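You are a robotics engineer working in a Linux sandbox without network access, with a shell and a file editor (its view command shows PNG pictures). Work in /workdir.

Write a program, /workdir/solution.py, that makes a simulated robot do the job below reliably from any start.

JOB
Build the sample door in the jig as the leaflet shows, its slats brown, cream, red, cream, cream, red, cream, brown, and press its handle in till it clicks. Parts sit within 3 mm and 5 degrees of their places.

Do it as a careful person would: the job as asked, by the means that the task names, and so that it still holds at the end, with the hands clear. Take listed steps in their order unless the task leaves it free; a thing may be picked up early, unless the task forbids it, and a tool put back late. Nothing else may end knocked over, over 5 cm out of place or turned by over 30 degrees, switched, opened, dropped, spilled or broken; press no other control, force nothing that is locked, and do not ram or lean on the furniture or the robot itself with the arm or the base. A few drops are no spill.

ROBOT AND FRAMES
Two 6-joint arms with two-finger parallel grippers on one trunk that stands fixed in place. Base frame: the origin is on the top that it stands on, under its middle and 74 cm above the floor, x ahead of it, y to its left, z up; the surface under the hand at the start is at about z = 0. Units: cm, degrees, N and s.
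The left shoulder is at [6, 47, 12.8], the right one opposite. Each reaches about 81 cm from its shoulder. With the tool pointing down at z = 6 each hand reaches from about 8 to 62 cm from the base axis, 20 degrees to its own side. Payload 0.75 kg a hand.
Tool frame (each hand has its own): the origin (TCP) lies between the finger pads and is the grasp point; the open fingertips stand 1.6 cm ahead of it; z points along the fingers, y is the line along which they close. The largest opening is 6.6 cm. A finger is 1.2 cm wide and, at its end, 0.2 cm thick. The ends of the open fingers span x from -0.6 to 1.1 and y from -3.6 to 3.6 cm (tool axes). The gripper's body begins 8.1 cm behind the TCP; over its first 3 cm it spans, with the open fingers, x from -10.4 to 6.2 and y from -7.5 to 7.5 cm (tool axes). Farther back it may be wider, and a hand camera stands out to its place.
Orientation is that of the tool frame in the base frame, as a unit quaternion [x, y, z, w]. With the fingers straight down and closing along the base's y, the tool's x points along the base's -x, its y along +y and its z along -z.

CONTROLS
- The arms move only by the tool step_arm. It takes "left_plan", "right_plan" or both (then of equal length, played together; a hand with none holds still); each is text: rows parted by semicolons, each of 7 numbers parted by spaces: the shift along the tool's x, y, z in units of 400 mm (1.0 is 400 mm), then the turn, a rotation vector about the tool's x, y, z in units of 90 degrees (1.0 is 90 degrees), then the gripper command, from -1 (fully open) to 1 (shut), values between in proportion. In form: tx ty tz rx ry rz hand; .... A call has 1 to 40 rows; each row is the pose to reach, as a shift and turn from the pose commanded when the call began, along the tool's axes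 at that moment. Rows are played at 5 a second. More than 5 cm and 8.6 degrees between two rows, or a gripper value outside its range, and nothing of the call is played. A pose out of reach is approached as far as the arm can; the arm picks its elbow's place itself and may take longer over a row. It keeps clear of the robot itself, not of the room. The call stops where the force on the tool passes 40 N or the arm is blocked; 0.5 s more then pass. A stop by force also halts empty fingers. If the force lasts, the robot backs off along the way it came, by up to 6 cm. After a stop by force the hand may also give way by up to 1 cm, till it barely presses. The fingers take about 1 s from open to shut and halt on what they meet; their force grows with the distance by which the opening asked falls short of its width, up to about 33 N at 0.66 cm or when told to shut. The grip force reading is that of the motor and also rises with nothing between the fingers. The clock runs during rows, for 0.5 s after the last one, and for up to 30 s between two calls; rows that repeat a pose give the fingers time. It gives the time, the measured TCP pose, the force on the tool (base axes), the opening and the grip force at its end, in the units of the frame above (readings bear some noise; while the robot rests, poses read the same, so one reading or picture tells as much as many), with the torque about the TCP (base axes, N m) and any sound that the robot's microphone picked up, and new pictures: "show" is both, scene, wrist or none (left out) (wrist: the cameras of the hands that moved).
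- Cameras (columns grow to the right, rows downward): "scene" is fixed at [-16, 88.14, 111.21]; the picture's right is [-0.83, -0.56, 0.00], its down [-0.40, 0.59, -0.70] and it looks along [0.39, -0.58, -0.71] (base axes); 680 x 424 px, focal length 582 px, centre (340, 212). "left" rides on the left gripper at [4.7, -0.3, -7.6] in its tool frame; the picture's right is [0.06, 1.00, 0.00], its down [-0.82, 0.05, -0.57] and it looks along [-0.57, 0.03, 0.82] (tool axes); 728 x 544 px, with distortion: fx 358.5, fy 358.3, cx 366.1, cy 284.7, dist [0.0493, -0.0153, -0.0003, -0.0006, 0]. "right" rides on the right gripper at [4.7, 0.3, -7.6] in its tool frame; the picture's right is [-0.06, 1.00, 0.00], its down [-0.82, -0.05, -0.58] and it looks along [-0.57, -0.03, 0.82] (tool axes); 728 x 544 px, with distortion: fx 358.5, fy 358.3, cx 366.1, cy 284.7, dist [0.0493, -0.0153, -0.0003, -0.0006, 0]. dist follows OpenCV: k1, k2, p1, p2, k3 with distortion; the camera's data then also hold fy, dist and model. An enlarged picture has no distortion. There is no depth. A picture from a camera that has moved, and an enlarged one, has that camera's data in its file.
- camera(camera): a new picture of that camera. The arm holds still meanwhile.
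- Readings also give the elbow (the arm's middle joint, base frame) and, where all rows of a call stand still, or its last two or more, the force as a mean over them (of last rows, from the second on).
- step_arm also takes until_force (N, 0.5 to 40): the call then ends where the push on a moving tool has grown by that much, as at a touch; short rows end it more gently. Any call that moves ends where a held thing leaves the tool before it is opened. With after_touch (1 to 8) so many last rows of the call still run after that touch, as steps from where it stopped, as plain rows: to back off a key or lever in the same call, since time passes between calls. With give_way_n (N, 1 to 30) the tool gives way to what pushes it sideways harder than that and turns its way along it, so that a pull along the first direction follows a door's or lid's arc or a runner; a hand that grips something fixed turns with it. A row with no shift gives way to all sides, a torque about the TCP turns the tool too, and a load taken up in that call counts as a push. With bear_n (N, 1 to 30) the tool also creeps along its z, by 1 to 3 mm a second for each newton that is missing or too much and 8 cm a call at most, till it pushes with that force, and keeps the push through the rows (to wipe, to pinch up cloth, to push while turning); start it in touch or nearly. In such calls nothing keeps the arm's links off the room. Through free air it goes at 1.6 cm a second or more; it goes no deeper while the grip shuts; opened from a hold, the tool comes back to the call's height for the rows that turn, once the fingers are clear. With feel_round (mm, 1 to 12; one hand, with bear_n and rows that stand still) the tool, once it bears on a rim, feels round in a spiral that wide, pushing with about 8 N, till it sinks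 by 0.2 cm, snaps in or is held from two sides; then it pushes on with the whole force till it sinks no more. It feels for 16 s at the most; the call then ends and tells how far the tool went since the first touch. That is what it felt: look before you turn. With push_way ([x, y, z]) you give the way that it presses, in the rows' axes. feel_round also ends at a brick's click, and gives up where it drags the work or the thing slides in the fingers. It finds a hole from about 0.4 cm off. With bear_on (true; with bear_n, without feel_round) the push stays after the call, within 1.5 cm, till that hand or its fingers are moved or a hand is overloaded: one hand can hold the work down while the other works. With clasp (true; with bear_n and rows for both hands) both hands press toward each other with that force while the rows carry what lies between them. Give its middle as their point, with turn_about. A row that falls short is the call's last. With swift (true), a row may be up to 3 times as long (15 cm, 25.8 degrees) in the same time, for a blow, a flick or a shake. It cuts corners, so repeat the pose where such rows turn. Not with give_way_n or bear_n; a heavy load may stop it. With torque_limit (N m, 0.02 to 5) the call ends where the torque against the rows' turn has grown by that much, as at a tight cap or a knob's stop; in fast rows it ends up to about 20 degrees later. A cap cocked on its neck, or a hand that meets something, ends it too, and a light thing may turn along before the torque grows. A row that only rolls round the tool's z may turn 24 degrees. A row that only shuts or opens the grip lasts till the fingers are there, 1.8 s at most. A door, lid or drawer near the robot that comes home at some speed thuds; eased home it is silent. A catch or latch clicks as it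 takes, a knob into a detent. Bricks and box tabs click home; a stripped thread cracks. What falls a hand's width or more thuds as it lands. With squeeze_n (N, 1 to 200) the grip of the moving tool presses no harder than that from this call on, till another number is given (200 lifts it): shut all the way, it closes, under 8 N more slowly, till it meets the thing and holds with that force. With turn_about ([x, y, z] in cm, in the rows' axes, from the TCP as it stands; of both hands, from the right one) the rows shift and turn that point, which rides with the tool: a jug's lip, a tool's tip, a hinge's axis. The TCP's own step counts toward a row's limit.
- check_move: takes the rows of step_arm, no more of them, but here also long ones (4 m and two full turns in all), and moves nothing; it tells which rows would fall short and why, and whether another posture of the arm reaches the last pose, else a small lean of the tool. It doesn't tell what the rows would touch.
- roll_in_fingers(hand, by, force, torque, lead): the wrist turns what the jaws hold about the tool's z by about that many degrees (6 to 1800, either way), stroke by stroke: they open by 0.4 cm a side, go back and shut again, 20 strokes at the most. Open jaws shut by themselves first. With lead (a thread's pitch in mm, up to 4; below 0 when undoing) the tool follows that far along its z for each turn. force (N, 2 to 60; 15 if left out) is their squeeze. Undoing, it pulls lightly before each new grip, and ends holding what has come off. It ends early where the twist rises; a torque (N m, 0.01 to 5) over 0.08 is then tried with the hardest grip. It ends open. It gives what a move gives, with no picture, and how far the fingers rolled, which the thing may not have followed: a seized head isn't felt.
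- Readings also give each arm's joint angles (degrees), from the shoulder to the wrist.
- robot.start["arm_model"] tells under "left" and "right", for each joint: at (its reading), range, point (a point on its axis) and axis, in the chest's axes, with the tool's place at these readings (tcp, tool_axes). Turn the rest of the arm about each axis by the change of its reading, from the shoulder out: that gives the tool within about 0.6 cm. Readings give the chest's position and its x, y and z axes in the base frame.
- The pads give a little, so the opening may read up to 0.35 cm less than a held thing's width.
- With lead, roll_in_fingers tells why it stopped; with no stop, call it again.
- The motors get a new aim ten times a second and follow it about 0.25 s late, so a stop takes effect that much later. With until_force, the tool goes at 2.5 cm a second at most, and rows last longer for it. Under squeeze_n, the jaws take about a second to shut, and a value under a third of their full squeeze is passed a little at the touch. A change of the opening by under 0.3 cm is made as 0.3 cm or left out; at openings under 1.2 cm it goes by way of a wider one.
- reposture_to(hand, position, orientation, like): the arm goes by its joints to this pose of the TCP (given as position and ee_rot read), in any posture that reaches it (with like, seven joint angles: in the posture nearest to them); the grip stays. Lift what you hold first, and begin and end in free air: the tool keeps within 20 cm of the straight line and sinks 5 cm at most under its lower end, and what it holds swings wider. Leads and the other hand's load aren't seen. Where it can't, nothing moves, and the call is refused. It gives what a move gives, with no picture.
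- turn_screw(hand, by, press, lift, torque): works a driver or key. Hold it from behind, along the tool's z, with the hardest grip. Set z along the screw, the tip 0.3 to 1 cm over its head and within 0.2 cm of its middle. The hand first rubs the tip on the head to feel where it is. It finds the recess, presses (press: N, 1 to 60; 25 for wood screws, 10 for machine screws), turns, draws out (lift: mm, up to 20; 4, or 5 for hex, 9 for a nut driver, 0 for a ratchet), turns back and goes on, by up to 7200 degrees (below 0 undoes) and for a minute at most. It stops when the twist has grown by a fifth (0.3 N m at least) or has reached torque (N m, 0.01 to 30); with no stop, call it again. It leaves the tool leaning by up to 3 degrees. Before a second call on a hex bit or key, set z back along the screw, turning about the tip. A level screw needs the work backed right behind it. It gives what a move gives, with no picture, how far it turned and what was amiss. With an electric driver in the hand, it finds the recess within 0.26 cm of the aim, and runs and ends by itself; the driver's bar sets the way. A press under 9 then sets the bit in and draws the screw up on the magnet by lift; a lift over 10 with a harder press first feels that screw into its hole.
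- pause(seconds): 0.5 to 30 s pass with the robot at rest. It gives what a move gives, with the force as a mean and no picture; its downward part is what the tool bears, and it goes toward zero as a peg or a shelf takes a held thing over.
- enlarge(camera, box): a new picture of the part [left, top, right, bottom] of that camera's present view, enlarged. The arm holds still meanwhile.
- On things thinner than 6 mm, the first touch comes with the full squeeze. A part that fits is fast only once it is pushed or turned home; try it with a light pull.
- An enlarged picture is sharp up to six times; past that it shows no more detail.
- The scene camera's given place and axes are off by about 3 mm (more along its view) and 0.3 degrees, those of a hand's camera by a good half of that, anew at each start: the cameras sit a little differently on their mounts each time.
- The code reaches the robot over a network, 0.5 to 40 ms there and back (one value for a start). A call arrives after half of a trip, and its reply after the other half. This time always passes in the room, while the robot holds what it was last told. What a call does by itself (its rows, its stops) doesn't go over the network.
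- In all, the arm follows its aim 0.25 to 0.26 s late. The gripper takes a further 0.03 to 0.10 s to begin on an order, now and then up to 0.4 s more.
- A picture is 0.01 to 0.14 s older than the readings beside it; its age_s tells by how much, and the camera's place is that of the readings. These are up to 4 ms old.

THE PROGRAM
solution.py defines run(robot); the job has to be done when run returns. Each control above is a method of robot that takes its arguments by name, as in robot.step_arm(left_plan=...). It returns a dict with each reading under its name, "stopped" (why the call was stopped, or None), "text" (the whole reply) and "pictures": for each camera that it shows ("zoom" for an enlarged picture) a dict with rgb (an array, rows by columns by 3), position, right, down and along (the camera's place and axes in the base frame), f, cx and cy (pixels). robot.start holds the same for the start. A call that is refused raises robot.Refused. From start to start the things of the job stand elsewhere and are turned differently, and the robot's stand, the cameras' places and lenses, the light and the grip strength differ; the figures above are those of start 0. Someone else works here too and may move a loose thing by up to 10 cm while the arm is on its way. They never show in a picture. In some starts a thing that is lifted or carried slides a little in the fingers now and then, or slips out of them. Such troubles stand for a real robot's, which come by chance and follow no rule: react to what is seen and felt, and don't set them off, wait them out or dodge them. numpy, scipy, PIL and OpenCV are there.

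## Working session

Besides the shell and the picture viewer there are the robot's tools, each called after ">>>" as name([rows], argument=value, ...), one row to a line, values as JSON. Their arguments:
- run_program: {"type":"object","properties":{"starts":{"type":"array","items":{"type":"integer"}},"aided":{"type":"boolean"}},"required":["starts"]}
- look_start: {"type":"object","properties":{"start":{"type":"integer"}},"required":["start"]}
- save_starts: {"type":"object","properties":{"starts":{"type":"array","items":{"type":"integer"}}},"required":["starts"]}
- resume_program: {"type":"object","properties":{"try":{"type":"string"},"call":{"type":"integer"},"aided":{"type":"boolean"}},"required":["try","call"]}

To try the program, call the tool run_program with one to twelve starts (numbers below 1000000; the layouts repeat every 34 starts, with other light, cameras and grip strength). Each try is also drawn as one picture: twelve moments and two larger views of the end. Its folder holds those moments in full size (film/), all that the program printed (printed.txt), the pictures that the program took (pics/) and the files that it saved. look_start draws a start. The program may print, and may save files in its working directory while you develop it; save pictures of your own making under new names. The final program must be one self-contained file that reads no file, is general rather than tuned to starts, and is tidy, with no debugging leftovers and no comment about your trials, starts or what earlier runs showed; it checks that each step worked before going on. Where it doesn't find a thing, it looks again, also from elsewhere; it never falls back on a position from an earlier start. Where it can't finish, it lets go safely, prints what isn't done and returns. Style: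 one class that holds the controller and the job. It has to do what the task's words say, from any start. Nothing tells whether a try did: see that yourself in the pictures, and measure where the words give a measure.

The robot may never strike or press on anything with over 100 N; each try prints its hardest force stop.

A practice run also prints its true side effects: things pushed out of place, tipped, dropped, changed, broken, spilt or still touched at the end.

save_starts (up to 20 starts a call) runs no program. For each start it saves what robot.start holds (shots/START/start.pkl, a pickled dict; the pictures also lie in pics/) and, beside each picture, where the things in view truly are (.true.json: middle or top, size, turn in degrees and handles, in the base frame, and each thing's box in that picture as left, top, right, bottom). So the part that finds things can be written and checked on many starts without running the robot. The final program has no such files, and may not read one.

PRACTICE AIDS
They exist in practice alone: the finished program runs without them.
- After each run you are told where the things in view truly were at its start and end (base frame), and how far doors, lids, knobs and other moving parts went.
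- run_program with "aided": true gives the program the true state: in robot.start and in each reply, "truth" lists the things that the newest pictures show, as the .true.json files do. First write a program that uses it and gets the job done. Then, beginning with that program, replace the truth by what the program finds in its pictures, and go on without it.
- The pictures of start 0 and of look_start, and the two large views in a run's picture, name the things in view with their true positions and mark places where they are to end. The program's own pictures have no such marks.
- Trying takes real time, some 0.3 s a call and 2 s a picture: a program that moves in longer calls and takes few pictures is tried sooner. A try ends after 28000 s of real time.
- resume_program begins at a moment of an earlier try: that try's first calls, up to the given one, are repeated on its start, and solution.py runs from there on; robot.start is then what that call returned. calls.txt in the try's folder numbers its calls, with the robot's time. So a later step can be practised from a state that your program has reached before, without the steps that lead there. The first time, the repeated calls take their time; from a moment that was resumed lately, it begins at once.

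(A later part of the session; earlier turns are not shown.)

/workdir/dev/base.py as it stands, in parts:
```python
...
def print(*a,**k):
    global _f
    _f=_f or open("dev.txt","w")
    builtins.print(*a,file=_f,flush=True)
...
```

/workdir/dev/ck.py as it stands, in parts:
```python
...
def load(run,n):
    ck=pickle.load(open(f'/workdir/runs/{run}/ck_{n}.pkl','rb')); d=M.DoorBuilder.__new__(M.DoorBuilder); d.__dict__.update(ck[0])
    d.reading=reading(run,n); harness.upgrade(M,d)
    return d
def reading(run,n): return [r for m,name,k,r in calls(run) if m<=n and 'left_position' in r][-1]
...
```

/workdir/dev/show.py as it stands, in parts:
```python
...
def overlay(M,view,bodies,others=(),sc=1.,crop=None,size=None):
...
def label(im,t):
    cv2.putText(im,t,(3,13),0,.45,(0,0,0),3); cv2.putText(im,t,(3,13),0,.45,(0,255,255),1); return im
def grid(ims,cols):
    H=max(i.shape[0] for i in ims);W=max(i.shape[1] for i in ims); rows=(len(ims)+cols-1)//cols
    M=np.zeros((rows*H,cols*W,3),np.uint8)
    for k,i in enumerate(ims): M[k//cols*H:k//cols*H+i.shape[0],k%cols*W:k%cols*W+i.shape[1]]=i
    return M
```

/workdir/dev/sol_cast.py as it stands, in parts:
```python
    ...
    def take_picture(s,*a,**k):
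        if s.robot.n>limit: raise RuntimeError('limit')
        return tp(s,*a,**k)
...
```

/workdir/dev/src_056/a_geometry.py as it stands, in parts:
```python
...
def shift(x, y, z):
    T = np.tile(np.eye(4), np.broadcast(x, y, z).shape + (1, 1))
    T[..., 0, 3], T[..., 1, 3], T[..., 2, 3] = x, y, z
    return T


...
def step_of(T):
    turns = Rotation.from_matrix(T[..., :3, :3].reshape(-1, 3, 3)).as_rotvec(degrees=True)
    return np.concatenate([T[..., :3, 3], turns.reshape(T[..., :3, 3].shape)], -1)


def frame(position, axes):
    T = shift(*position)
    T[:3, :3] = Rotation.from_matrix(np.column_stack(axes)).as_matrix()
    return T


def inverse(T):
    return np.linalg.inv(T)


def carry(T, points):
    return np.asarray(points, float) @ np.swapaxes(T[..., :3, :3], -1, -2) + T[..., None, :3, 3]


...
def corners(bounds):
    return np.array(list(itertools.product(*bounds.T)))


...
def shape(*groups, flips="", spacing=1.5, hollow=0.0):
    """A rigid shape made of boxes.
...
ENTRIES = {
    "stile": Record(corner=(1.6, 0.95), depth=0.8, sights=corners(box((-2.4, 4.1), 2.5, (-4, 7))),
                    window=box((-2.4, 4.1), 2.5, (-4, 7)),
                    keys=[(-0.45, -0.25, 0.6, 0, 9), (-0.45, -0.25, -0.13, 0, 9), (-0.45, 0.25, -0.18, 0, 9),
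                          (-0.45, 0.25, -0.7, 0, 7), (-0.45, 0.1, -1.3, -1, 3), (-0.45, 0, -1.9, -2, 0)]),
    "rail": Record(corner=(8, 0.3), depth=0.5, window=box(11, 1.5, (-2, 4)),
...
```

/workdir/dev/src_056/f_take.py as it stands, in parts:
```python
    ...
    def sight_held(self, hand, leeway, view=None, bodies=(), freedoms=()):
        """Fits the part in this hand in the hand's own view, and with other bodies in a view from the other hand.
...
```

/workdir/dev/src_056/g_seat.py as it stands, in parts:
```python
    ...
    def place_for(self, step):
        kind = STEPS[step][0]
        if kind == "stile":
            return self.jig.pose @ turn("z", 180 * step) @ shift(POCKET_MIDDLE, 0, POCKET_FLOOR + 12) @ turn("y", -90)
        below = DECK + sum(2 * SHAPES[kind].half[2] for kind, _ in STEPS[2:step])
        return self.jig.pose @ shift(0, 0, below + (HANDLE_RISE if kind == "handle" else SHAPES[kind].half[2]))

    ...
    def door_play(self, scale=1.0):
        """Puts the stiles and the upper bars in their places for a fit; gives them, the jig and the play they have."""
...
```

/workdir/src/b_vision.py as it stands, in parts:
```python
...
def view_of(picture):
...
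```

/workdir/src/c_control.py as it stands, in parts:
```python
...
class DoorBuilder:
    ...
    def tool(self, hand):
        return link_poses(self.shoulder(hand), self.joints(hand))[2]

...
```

```bash
cd /workdir/dev && cat > t_154.py <<'EOF'
from ck import *
from scipy.spatial.transform import Rotation
import os
run='061_start154'; d=load('063_start154',405)
def pic(n,cam):
    f=f'/workdir/runs/{run}/pics/{n:03d}_{cam}'; j=json.load(open(f+'.json')); j['rgb']=cv2.imread(f+'.png')[...,::-1].copy(); return j
Z=sorted(int(os.path.basename(f).split('_')[0]) for f in glob.glob(f'/workdir/runs/{run}/pics/*_zoom.png'))
Z=[n for n in Z if 450<=n<=800 and os.path.exists(f'/workdir/runs/{run}/pics/{n+1:03d}_left.png')]
part=d.arms['left'].held; place=d.place_for(7); ims=[]; way=M.ENTRIES['rail']
print('planned in hand',M.step_of(part.in_hand), part.hold.side)
for n in Z[:int(sys.argv[1])]:
    P={'zoom':pic(n,'zoom'),'left':pic(n+1,'left')}; d.reading=dict(d.reading)
    for h,k in(('right','zoom'),('left','left')):
        T=M.view_of(P[k]).pose@M.inverse(d.arms[h].mount); d.reading[h+'_position']=T[:3,3]; d.reading[h+'_ee_rot']=Rotation.from_matrix(T[:3,:3]).as_quat()
    class R:
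        camera=staticmethod(lambda camera:dict(pictures=P)); enlarge=staticmethod(lambda camera,box:dict(pictures=P))
    d.robot=R
    v=d.take_picture('right',M.carry(place,M.corners(way.window))); bodies,fr=d.door_play()
    seen=d.sight_held('left',1.0,v,bodies,fr)
    if seen is None: print(n,'none'); continue
    mouth=d.mouth(part,place); upright=M.frame((0,0,0),(M.inverse(mouth)@place)[:3,:3].round().T); foot=M.shift(0,0,abs(upright[2,:3])@-part.shape.bounds[0])@upright
    pose=M.inverse(mouth)@seen@M.inverse(foot)
    print(n,'ends',M.carry(pose,[(8,0,0),(-8,0,0)]).ravel(),'rot',M.step_of(pose)[3:],'mouth',mouth[:3,3],'hand',M.step_of(part.in_hand)[:3],'found',[round(b.found,2) for b in bodies[:3]],'tool',d.tool('left')[:3,3])
    if len(ims)<12: ims.append(show.label(cv2.resize(show.overlay(M,v,[M.Record(shape=part.shape,pose=seen),*bodies]),(560,420)),str(n)))
cv2.imwrite('/tmp/x.png',show.grid(ims,3))
EOF
python t_154.py 100; grep -n "def seat_route" -A56 ../src/e_grasp.py | head -70
```

```text
planned in hand [  0.71   0.     0.88 -88.43  19.66  19.66] 3
453 ends [ 7.98 -0.    2.45 -8.02  0.02  2.43] rot [-0.98 -0.09 -0.08] mouth [41.23 -9.9  24.82] hand [ 0.7  -0.09  1.01] found [np.float64(0.9), np.float64(0.93), np.float64(0.91)] tool [ 40.02 -10.22  28.73]
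457 ends [ 7.7   0.02  0.53 -8.28 -0.19  1.27] rot [-8.01  2.59  0.97] mouth [41.33 -9.9  24.81] hand [ 0.72 -0.11  0.93] found [np.float64(0.85), np.float64(1.0), np.float64(0.88)] tool [ 40.06 -10.49  27.13]
460 ends [ 7.6   0.1  -0.68 -8.38  0.16  0.08] rot [ 0.27  2.74 -0.23] mouth [41.29 -9.88 24.85] hand [ 0.68 -0.12  0.94] found [np.float64(0.96), np.float64(0.97), np.float64(0.97)] tool [ 40.02 -10.43  26.08]
463 ends [ 7.82 -0.02  1.41 -8.17 -0.03  1.89] rot [-0.04  1.71  0.04] mouth [41.26 -9.93 24.82] hand [ 0.75 -0.11  0.92] found [np.float64(0.97), np.float64(0.93), np.float64(0.97)] tool [ 40.08 -10.39  28.03]
467 ends [ 7.62 -0.12  0.58 -8.37 -0.21  1.24] rot [-8.45  2.33  0.48] mouth [41.31 -9.91 24.82] hand [ 0.73 -0.11  0.92] found [np.float64(0.94), np.float64(1.0), np.float64(0.94)] tool [ 40.08 -10.57  27.12]
471 ends [ 7.43  0.52 -0.81 -8.56  0.67 -0.16] rot [-0.64  2.32 -0.51] mouth [41.32 -9.84 24.84] hand [ 0.76 -0.11  0.9 ] found [np.float64(0.91), np.float64(0.97), np.float64(0.94)] tool [ 39.59 -10.74  26.1 ]
474 ends [ 7.4   0.49  1.23 -8.6   0.35  1.61] rot [-0.12  1.36  0.52] mouth [41.28 -9.96 24.82] hand [ 0.7  -0.11  0.93] found [np.float64(0.88), np.float64(0.95), np.float64(1.0)] tool [ 39.75 -10.9   27.94]
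477 ends [ 7.62 -0.29  0.5  -8.36 -0.18  1.25] rot [-7.86  2.7  -0.21] mouth [41.31 -9.91 24.82] hand [ 0.75 -0.11  0.91] found [np.float64(0.88), np.float64(0.0), np.float64(0.84)] tool [ 40.19 -10.64  27.26]
480 ends [ 7.51  0.34 -0.76 -8.47  0.76 -0.07] rot [-0.18  2.47 -1.49] mouth [41.39 -9.94 24.83] hand [ 0.75 -0.11  0.91] found [np.float64(0.98), np.float64(0.97), np.float64(0.95)] tool [ 39.74 -10.72  26.09]
483 ends [ 7.4   0.32  1.23 -8.59  0.4   1.6 ] rot [-0.57  1.34 -0.3 ] mouth [41.24 -9.92 24.82] hand [ 0.76 -0.11  0.9 ] found [np.float64(0.98), np.float64(0.97), np.float64(1.0)] tool [ 39.75 -10.92  28.07]
488 ends [ 7.51 -0.28  0.54 -8.47 -0.19  1.46] rot [-7.51  3.29 -0.11] mouth [41.25 -9.91 24.83] hand [ 0.75 -0.11  0.92] found [np.float64(0.94), np.float64(1.0), np.float64(1.0)] tool [ 40.1  -10.72  27.41]
491 ends [ 7.48  0.42 -0.76 -8.5   0.89 -0.13] rot [-0.59  2.24 -1.66] mouth [41.4  -9.97 24.83] hand [ 0.75 -0.11  0.91] found [np.float64(0.95), np.float64(0.97), np.float64(0.95)] tool [ 39.65 -10.82  26.15]
500 ends [ 8.04  0.01  1.49 -7.95  0.09  1.44] rot [ 0.9  -0.19 -0.3 ] mouth [41.25 -9.92 24.81] hand [ 0.73 -0.11  0.92] found [np.float64(0.9), np.float64(1.0), np.float64(0.94)] tool [ 40.09 -10.24  27.93]
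504 ends [ 7.56 -0.12  0.57 -8.42 -0.11  1.34] rot [-7.16  2.75  0.15] mouth [41.28 -9.91 24.82] hand [ 0.75 -0.12  0.91] found [np.float64(0.85), np.float64(1.0), np.float64(0.94)] tool [ 40.1  -10.69  27.27]
507 ends [ 7.72  0.01 -0.68 -8.26  0.27  0.  ] rot [-0.11  2.45 -0.9 ] mouth [41.26 -9.85 24.81] hand [ 0.78 -0.12  0.89] found [np.float64(0.87), np.float64(1.0), np.float64(0.97)] tool [ 39.96 -10.46  26.06]
510 ends [ 7.75  0.14  1.31 -8.24  0.28  1.91] rot [ 0.24  2.16 -0.48] mouth [41.27 -9.94 24.82] hand [ 0.76 -0.11  0.91] found [np.float64(0.86), np.float64(0.98), np.float64(0.87)] tool [ 39.94 -10.51  28.18]
518 ends [ 7.46 -0.23  0.8  -8.52 -0.25  1.65] rot [-7.83  3.04  0.28] mouth [41.24 -9.89 24.81] hand [ 0.74 -0.11  0.92] found [np.float64(0.84), np.float64(1.0), np.float64(0.97)] tool [ 40.15 -10.73  27.5 ]
521 ends [ 7.82  0.41  0.06 -8.18  0.38 -0.01] rot [-1.78 -0.25  0.1 ] mouth [41.32 -9.93 24.8 ] hand [ 0.75 -0.1   0.99] found [np.float64(0.83), np.float64(1.0), np.float64(0.93)] tool [ 39.72 -10.51  26.34]
524 ends [ 7.64  0.35  2.55 -8.36  0.32  2.56] rot [-1.83  0.01  0.1 ] mouth [41.25 -9.91 24.81] hand [ 0.74 -0.11  0.92] found [np.float64(0.81), np.float64(1.0), np.float64(0.94)] tool [ 39.76 -10.67  28.98]
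528 ends [ 7.56 -0.25  0.64 -8.42 -0.17  1.27] rot [-7.89  2.25 -0.12] mouth [41.27 -9.94 24.8 ] hand [ 0.75 -0.11  0.92] found [np.float64(0.85), np.float64(1.0), np.float64(0.97)] tool [ 40.14 -10.7   27.2 ]
531 ends [ 7.72  0.09 -0.71 -8.26  0.31 -0.  ] rot [-0.46  2.56 -0.79] mouth [41.3  -9.89 24.81] hand [ 0.79 -0.12  0.89] found [np.float64(0.84), np.float64(1.0), np.float64(0.9)] tool [ 39.94 -10.49  26.05]
534 ends [ 7.66  0.14  1.13 -8.33  0.18  1.64] rot [-0.55  1.85 -0.13] mouth [41.26 -9.9  24.81] hand [ 0.75 -0.11  0.92] found [np.float64(0.86), np.float64(1.0), np.float64(0.94)] tool [ 39.97 -10.57  27.9 ]
541 ends [ 7.39 -0.11  0.59 -8.59 -0.11  1.46] rot [-7.88  3.13  0.21] mouth [41.25 -9.9  24.81] hand [ 0.72 -0.11  0.93] found [np.float64(0.86), np.float64(0.98), np.float64(0.97)] tool [ 40.06 -10.75  27.3 ]
544 ends [ 7.47  0.6  -0.53 -8.52  0.9   0.08] rot [-0.14  2.16 -1.07] mouth [41.37 -9.88 24.81] hand [ 0.74 -0.12  0.91] found [np.float64(0.87), np.float64(0.98), np.float64(0.97)] tool [ 39.58 -10.75  26.14]
553 ends [ 8.07 -0.06  1.64 -7.92 -0.04  1.54] rot [ 0.53 -0.35 -0.08] mouth [41.27 -9.92 24.81] hand [ 0.75 -0.11  0.92] found [np.float64(0.83), np.float64(1.0), np.float64(0.93)] tool [ 40.2  -10.22  28.  ]
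557 ends [ 7.53 -0.18  0.57 -8.45 -0.22  1.47] rot [-7.34  3.2   0.34] mouth [41.27 -9.92 24.81] hand [ 0.72 -0.12  0.93] found [np.float64(0.81), np.float64(1.0), np.float64(0.88)] tool [ 40.12 -10.69  27.08]
560 ends [ 7.42  0.42 -0.61 -8.57  0.61  0.06] rot [-0.51  2.41 -0.66] mouth [41.29 -9.86 24.81] hand [ 0.74 -0.12  0.92] found [np.float64(0.84), np.float64(1.0), np.float64(1.0)] tool [ 39.63 -10.72  26.04]
563 ends [ 7.19  0.39  1.35 -8.8   0.65  1.88] rot [-0.27  1.92 -0.9 ] mouth [41.27 -9.9  24.82] hand [ 0.71 -0.12  0.94] found [np.float64(0.83), np.float64(1.0), np.float64(0.96)] tool [ 39.61 -10.97  27.99]
571 ends [ 7.57 -0.09  0.5  -8.41 -0.15  1.27] rot [-7.8   2.75  0.37] mouth [41.28 -9.92 24.81] hand [ 0.72 -0.12  0.93] found [np.float64(0.81), np.float64(1.0), np.float64(1.0)] tool [ 40.06 -10.63  27.1 ]
575 ends [ 7.68  0.59  0.08 -8.32  0.61  0.01] rot [-1.49 -0.24 -0.09] mouth [41.35 -9.92 24.81] hand [ 0.77 -0.12  0.91] found [np.float64(0.86), np.float64(1.0), np.float64(0.92)] tool [ 39.58 -10.64  26.36]
578 ends [ 7.36  0.41  2.75 -8.63  0.65  2.77] rot [-0.98  0.07 -0.87] mouth [41.24 -9.89 24.82] hand [ 0.65 -0.12  0.97] found [np.float64(0.8), np.float64(1.0), np.float64(0.96)] tool [ 39.55 -10.7   29.12]
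582 ends [ 7.43 -0.18  0.59 -8.55 -0.21  1.43] rot [-7.64  3.01  0.31] mouth [41.24 -9.93 24.81] hand [ 0.71 -0.12  0.94] found [np.float64(0.84), np.float64(1.0), np.float64(0.96)] tool [ 40.09 -10.76  27.13]
585 ends [ 7.52  0.01 -0.59 -8.47  0.16  0.04] rot [-0.42  2.27 -0.53] mouth [41.23 -9.91 24.81] hand [ 0.77 -0.11  0.89] found [np.float64(0.85), np.float64(1.0), np.float64(0.96)] tool [ 39.97 -10.71  26.06]
588 ends [ 7.28 -0.03  1.29 -8.72  0.01  1.74] rot [-0.86  1.59 -0.11] mouth [41.24 -9.94 24.81] hand [ 0.72 -0.11  0.94] found [np.float64(0.83), np.float64(1.0), np.float64(0.96)] tool [ 40.07 -10.98  27.91]
596 ends [ 7.38 -0.22  0.54 -8.6  -0.19  1.38] rot [-7.33  3.    0.1 ] mouth [41.22 -9.93 24.81] hand [ 0.71 -0.12  0.95] found [np.float64(0.85), np.float64(1.0), np.float64(0.92)] tool [ 40.06 -10.79  27.11]
599 ends [ 7.41  0.61 -0.52 -8.58  1.04  0.1 ] rot [-0.59  2.21 -1.53] mouth [41.38 -9.85 24.82] hand [ 0.77 -0.12  0.9 ] found [np.float64(0.81), np.float64(1.0), np.float64(0.86)] tool [ 39.42 -10.76  26.11]
607 ends [ 8.04  0.09  1.65 -7.96  0.12  1.51] rot [ 0.07 -0.52 -0.12] mouth [41.28 -9.95 24.83] hand [ 0.71 -0.12  0.95] found [np.float64(0.82), np.float64(1.0), np.float64(0.93)] tool [ 40.02 -10.3   28.09]
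610 ends [ 7.59 -0.18  0.63 -8.39 -0.2   1.52] rot [-7.32  3.18  0.28] mouth [41.3  -9.95 24.81] hand [ 0.74 -0.11  0.93] found [np.float64(0.81), np.float64(1.0), np.float64(0.96)] tool [ 40.15 -10.68  27.31]
614 ends [ 7.57  0.41 -0.76 -8.41  0.83 -0.12] rot [ 0.2   2.3  -1.53] mouth [41.32 -9.91 24.82] hand [ 0.78 -0.1   0.97] found [np.float64(0.82), np.float64(1.0), np.float64(0.96)] tool [ 39.53 -10.71  26.04]
617 ends [ 7.33  0.46  1.42 -8.66  0.7   1.93] rot [ 0.45  1.85 -0.86] mouth [41.31 -9.87 24.83] hand [ 0.74 -0.09  1.  ] found [np.float64(0.81), np.float64(1.0), np.float64(1.0)] tool [ 39.57 -10.88  28.2 ]
625 ends [ 7.55 -0.17  0.74 -8.43 -0.32  1.52] rot [-7.9   2.75  0.72] mouth [41.32 -9.94 24.81] hand [ 0.73 -0.11  0.94] found [np.float64(0.87), np.float64(1.0), np.float64(0.96)] tool [ 40.21 -10.73  27.42]
628 ends [ 7.52  0.47 -0.58 -8.47  0.75 -0.12] rot [-0.25  1.65 -0.97] mouth [41.39 -9.9  24.83] hand [ 0.75 -0.1   0.98] found [np.float64(0.83), np.float64(0.98), np.float64(1.0)] tool [ 39.63 -10.77  26.13]
631 ends [ 7.31  0.35  1.69 -8.68  0.39  2.05] rot [ 0.06  1.29 -0.12] mouth [41.3  -9.86 24.83] hand [ 0.75 -0.11  0.93] found [np.float64(0.87), np.float64(1.0), np.float64(0.96)] tool [ 39.76 -10.95  28.48]
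636 ends [ 7.6  -0.16  0.59 -8.37 -0.18  1.45] rot [-7.88  3.09  0.26] mouth [41.32 -9.94 24.81] hand [ 0.74 -0.12  0.94] found [np.float64(0.82), np.float64(1.0), np.float64(0.93)] tool [ 40.12 -10.64  27.32]
639 ends [ 7.7   0.08 -0.65 -8.28  0.29  0.01] rot [-0.47  2.36 -0.72] mouth [41.35 -9.92 24.82] hand [ 0.74 -0.12  0.93] found [np.float64(0.85), np.float64(1.0), np.float64(1.0)] tool [ 39.99 -10.49  26.08]
642 ends [ 7.61  0.04  1.28 -8.39  0.04  1.7 ] rot [-0.3   1.51  0.03] mouth [41.32 -9.94 24.82] hand [ 0.74 -0.11  0.94] found [np.float64(0.85), np.float64(1.0), np.float64(0.92)] tool [ 40.08 -10.7   27.96]
647 ends [ 7.47 -0.11  0.65 -8.51 -0.21  1.54] rot [-7.24  3.16  0.55] mouth [41.32 -9.95 24.81] hand [ 0.73 -0.11  0.94] found [np.float64(0.85), np.float64(1.0), np.float64(0.96)] tool [ 40.11 -10.81  27.38]
650 ends [ 7.5   0.37 -0.5  -8.49  0.86 -0.03] rot [-0.48  1.7  -1.74] mouth [41.47 -9.95 24.82] hand [ 0.76 -0.12  0.92] found [np.float64(0.85), np.float64(0.98), np.float64(0.88)] tool [ 39.69 -10.82  26.18]
674 ends [ 7.92 -0.01  2.51 -8.08 -0.12  2.62] rot [0.49 0.41 0.39] mouth [41.24 -9.94 24.82] hand [ 1.08 -0.11  0.69] found [np.float64(0.88), np.float64(1.0), np.float64(0.96)] tool [ 40.44 -11.03  28.82]
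679 ends [ 7.43 -0.16  0.48 -8.54 -0.24  1.47] rot [-7.23  3.51  0.52] mouth [41.26 -9.93 24.81] hand [ 1.18 -0.11  0.67] found [np.float64(0.86), np.float64(1.0), np.float64(0.92)] tool [ 40.4  -11.47  27.25]
682 ends [ 7.34  0.25 -0.9  -8.64  0.47  0.02] rot [-1.1   3.32 -0.75] mouth [41.28 -9.86 24.8 ] hand [ 1.22 -0.12  0.65] found [np.float64(0.82), np.float64(1.0), np.float64(1.0)] tool [ 40.06 -11.47  25.95]
685 ends [ 7.28  0.09  1.24 -8.69  0.29  2.12] rot [-0.69  3.15 -0.69] mouth [41.24 -9.93 24.81] hand [ 1.18 -0.12  0.67] found [np.float64(0.8), np.float64(1.0), np.float64(0.96)] tool [ 40.17 -11.62  28.11]
692 ends [ 7.39 -0.13  0.66 -8.58 -0.22  1.61] rot [-7.43  3.36  0.54] mouth [41.25 -9.93 24.8 ] hand [ 1.16 -0.12  0.68] found [np.float64(0.82), np.float64(1.0), np.float64(0.92)] tool [ 40.36 -11.5   27.4 ]
695 ends [ 7.55  0.7  -0.45 -8.44  0.84  0.02] rot [-0.28  1.67 -0.48] mouth [41.28 -9.92 24.81] hand [ 1.24 -0.12  0.63] found [np.float64(0.82), np.float64(1.0), np.float64(0.88)] tool [ 39.66 -11.46  26.17]
698 ends [ 7.56  0.64  2.24 -8.43  0.75  2.82] rot [ 0.15  2.06 -0.4 ] mouth [41.28 -9.92 24.81] hand [ 1.19 -0.12  0.66] found [np.float64(0.75), np.float64(1.0), np.float64(0.93)] tool [ 39.7  -11.38  28.92]
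705 ends [ 7.61 -0.18  0.69 -8.37 -0.31  1.56] rot [-7.73  3.11  0.69] mouth [41.27 -9.93 24.8 ] hand [ 1.17 -0.12  0.67] found [np.float64(0.9), np.float64(1.0), np.float64(1.0)] tool [ 40.46 -11.29  27.35]
708 ends [ 7.82  0.13 -0.87 -8.17  0.34 -0.21] rot [-1.14  2.36 -0.74] mouth [41.26 -9.91 24.82] hand [ 1.23 -0.12  0.65] found [np.float64(0.84), np.float64(1.0), np.float64(0.92)] tool [ 40.17 -11.2   26.05]
711 ends [ 7.74  0.06  1.82 -8.25  0.23  2.45] rot [-0.94  2.27 -0.59] mouth [41.2  -9.94 24.81] hand [ 1.19 -0.13  0.7 ] found [np.float64(0.86), np.float64(1.0), np.float64(0.82)] tool [ 40.18 -11.23  28.56]
715 ends [ 7.63 -0.14  0.65 -8.35 -0.27  1.49] rot [-7.99  2.99  0.68] mouth [41.22 -9.95 24.81] hand [ 1.19 -0.12  0.68] found [np.float64(0.84), np.float64(1.0), np.float64(0.88)] tool [ 40.37 -11.34  27.39]
718 ends [ 7.55  0.67 -0.86 -8.43  0.67 -0.17] rot [-1.13  2.49  0.01] mouth [41.34 -9.89 24.82] hand [ 1.25 -0.12  0.64] found [np.float64(0.81), np.float64(1.0), np.float64(0.88)] tool [ 39.87 -11.47  26.04]
726 ends [ 8.06 -0.12  2.04 -7.93  0.04  2.03] rot [ 0.2  -0.04 -0.56] mouth [41.33 -9.95 24.82] hand [ 1.18 -0.1   0.73] found [np.float64(0.95), np.float64(0.97), np.float64(0.93)] tool [ 40.43 -11.07  28.52]
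729 ends [ 7.46 -0.29  0.66 -8.53 -0.25  1.36] rot [-7.32  2.54  0.01] mouth [41.32 -9.91 24.82] hand [ 1.16 -0.09  0.76] found [np.float64(0.93), np.float64(0.95), np.float64(0.88)] tool [ 40.5  -11.51  27.32]
733 ends [ 7.45  0.34 -0.47 -8.54  0.45  0.05] rot [-0.2   1.85 -0.41] mouth [41.35 -9.93 24.82] hand [ 1.15 -0.09  0.75] found [np.float64(0.9), np.float64(0.91), np.float64(0.96)] tool [ 39.99 -11.43  26.12]
736 ends [ 7.52  0.2   2.2  -8.47  0.33  2.69] rot [ 0.17  1.73 -0.49] mouth [41.28 -9.92 24.82] hand [ 1.15 -0.09  0.77] found [np.float64(0.89), np.float64(0.92), np.float64(0.93)] tool [ 40.09 -11.49  28.97]
740 ends [ 7.47 -0.24  0.69 -8.51 -0.21  1.51] rot [-7.36  2.93  0.08] mouth [41.28 -9.91 24.82] hand [ 1.2  -0.11  0.7 ] found [np.float64(0.91), np.float64(0.95), np.float64(0.92)] tool [ 40.41 -11.46  27.42]
743 ends [ 7.47  0.44 -0.56 -8.51  0.84  0.02] rot [-0.61  2.08 -1.4 ] mouth [41.38 -9.88 24.82] hand [ 1.25 -0.12  0.64] found [np.float64(0.94), np.float64(0.91), np.float64(0.92)] tool [ 39.85 -11.44  26.13]
746 ends [ 7.41  0.39  1.61 -8.59  0.45  1.97] rot [ 0.24  1.29 -0.24] mouth [41.25 -9.85 24.83] hand [ 1.22 -0.11  0.68] found [np.float64(0.93), np.float64(0.9), np.float64(0.93)] tool [ 39.91 -11.53  28.21]
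750 ends [ 7.5  -0.21  0.71 -8.48 -0.19  1.56] rot [-7.57  3.05  0.11] mouth [41.27 -9.91 24.82] hand [ 1.17 -0.09  0.77] found [np.float64(0.93), np.float64(0.95), np.float64(0.92)] tool [ 40.34 -11.42  27.44]
753 ends [ 7.38  0.42 -0.79 -8.59  0.75  0.03] rot [-1.24  2.92 -1.13] mouth [41.36 -9.9  24.82] hand [ 1.22 -0.11  0.67] found [np.float64(0.96), np.float64(0.9), np.float64(0.92)] tool [ 39.86 -11.52  25.99]
756 ends [ 7.35  0.31  1.66 -8.63  0.47  2.4 ] rot [-0.76  2.66 -0.54] mouth [41.26 -9.87 24.83] hand [ 1.3  -0.12  0.63] found [np.float64(0.94), np.float64(0.9), np.float64(0.93)] tool [ 39.93 -11.61  28.6 ]
760 ends [ 7.54 -0.22  0.81 -8.44 -0.27  1.52] rot [-7.51  2.51  0.32] mouth [41.26 -9.92 24.82] hand [ 1.18 -0.09  0.76] found [np.float64(0.96), np.float64(1.0), np.float64(0.93)] tool [ 40.37 -11.45  27.49]
763 ends [ 7.41  0.48 -0.58 -8.57  0.81  0.01] rot [-0.24  2.11 -1.17] mouth [41.38 -9.91 24.83] hand [ 1.18 -0.09  0.75] found [np.float64(0.92), np.float64(0.95), np.float64(0.96)] tool [ 39.85 -11.52  26.12]
771 ends [ 7.79 -0.07  2.07 -8.21  0.01  2.04] rot [ 0.73 -0.11 -0.29] mouth [41.24 -9.92 24.81] hand [ 1.15 -0.12  0.7 ] found [np.float64(0.87), np.float64(1.0), np.float64(1.0)] tool [ 40.45 -11.08  28.38]
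776 ends [ 7.38 -0.26  0.77 -8.61 -0.26  1.38] rot [-7.23  2.17  0.16] mouth [41.25 -9.91 24.81] hand [ 1.14 -0.09  0.78] found [np.float64(0.87), np.float64(1.0), np.float64(0.96)] tool [ 40.42 -11.46  27.25]
780 ends [ 7.47  0.02 -0.74 -8.5   0.41  0.03] rot [-0.36  2.78 -1.37] mouth [41.17 -9.84 24.81] hand [ 1.15 -0.1   0.77] found [np.float64(0.85), np.float64(1.0), np.float64(0.92)] tool [ 40.01 -11.27  25.95]
783 ends [ 7.48 -0.02  1.48 -8.51  0.42  2.09] rot [-0.25  2.19 -1.59] mouth [41.14 -9.93 24.81] hand [ 1.17 -0.1   0.76] found [np.float64(0.82), np.float64(1.0), np.float64(0.93)] tool [ 40.02 -11.51  28.1 ]
790 ends [ 7.39 -0.22  0.73 -8.6  -0.23  1.49] rot [-7.72  2.73  0.22] mouth [41.18 -9.92 24.81] hand [ 1.15 -0.09  0.78] found [np.float64(0.83), np.float64(1.0), np.float64(0.88)] tool [ 40.29 -11.52  27.28]
793 ends [ 7.95  0.03 -1.32 -8.05  0.06 -1.31] rot [-0.2   0.04 -0.11] mouth [ 41.12 -10.01  24.82] hand [ 1.23 -0.1   0.74] found [np.float64(0.83), np.float64(0.98), np.float64(0.97)] tool [ 40.17 -11.32  25.05]
4:    def seat_route(self, part, place):
5-        """Poses that the part passes on its way down to where it is let go, from where it hovers."""
6-        rise = {"stile": 7.5, "handle": 3.0}.get(part.kind, DOOR_TOP + 2 + part.shape.half[2] - place[2, 3])
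7-        rest = 0 if part.kind in ("stile", "handle") else 1.2
8-        return shift(0, 0, np.linspace(rise, rest, 2 + int((rise - rest) / 0.7))) @ place
9-
10-    def retreat(self, part, tools):
11-        """Two poses by which the hand leaves a seated part; going square to the door keeps a bar level."""
12-        if part.kind in ("stile", "handle"):
13-            return [tools @ shift(0, 0, -3), tools @ shift(0, 0, -8)]
14-        normal = self.jig.pose[:3, 1]
15-        free = shift(*np.multiply.outer(normal, -3.5 * np.sign(tools[..., :3, 2] @ normal))) @ tools
16-        return [free, shift(0, 0, 1.8) @ free @ shift(0, 0, -4.5)]
17-
18-    def seatings(self, hand, part, place, grasps):
19-        """The ways in which this hand can seat the part with these grasps, best first."""
20-        poses, margins = np.array([grasp.pose for grasp in grasps]), np.array([grasp.margin for grasp in grasps])
21-        found = []
22-        for flip in part.shape.flips:
23-            route = self.seat_route(part, place @ flip)
24-            tools = route[:, None] @ poses
25-            joints = self.solve(hand, tools)
26-            room = slack(joints).min(0)
27-            local = (inverse(self.jig.pose) @ tools[0])[:, :3]
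28-            fits = ((room > 3 + 3 * margins) & (abs(np.diff(joints, axis=0)).max((0, 2)) < 7 - margins)
29-                    & (local[:, 2, 2] < 0.35 - 0.1 * margins))
30-            if part.kind not in ("stile", "handle"):
31-                fits &= abs(local[:, 2, 1]) > 0.9
32-            for k in np.nonzero(fits)[0]:
33-                grasp = grasps[k]
34-                off = abs((route[-1] @ grasp.pose)[2, 3] - 11) / 2.5 if part.kind == "stile" else abs(grasp.spot) / 1.5
35-                found.append(Record(cost=off + abs(grasp.lean) / 40 + 20 / room[k], hand=hand, grasp=grasp,
36-                                    place=place @ flip, route=route, joints=joints[:, k]))
37-        return sorted(found, key=lambda seating: seating.cost)
38-
39-    def rows_clear(self, part, seating):
40-        """Checks a seating against the room; the lowest bars are let go before the hand comes too near the bench."""
41-        hand, grasp, margin = seating.hand, seating.grasp, 0.3 * seating.grasp.margin
42-        meter = self.gap_meter(hand, self.room([part]), grasp.width)
43-        clear = meter(seating.joints) > 0.1 + margin / 2
44-        if clear[0]:
45-            leaving = self.solve(hand, np.array(self.retreat(part, seating.route @ grasp.pose)))
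46-            clear &= self.gap_meter(hand, self.room([part] + self.built), grasp.width)(seating.joints) > 0.6 + margin
47-        count = np.argmin(np.r_[clear, False])
48-        while count and (meter(leaving[:, count - 1]).min() < 0.35 + margin
49-                         or slack(leaving[:, count - 1]).min() < 5 * margin - 1):
50-            count -= 1
51-        if count == 0:
52-            return False
53-        height = seating.route[count - 1, 2, 3]
54-        fall = height - seating.route[-1, 2, 3]
55-        seating.route, seating.joints = seating.route[:count], seating.joints[:count]
56-        seating.cost += fall / 1.5
57-        balanced = abs(grasp.spot) < (0.7 if part.kind == "rail" else 1.6)
58-        return fall < 0.1 or (part.kind not in ("stile", "handle") and height < 13 and balanced)
59-
60-    def good_seatings(self, hand, part, place, grasps, count=12):
```

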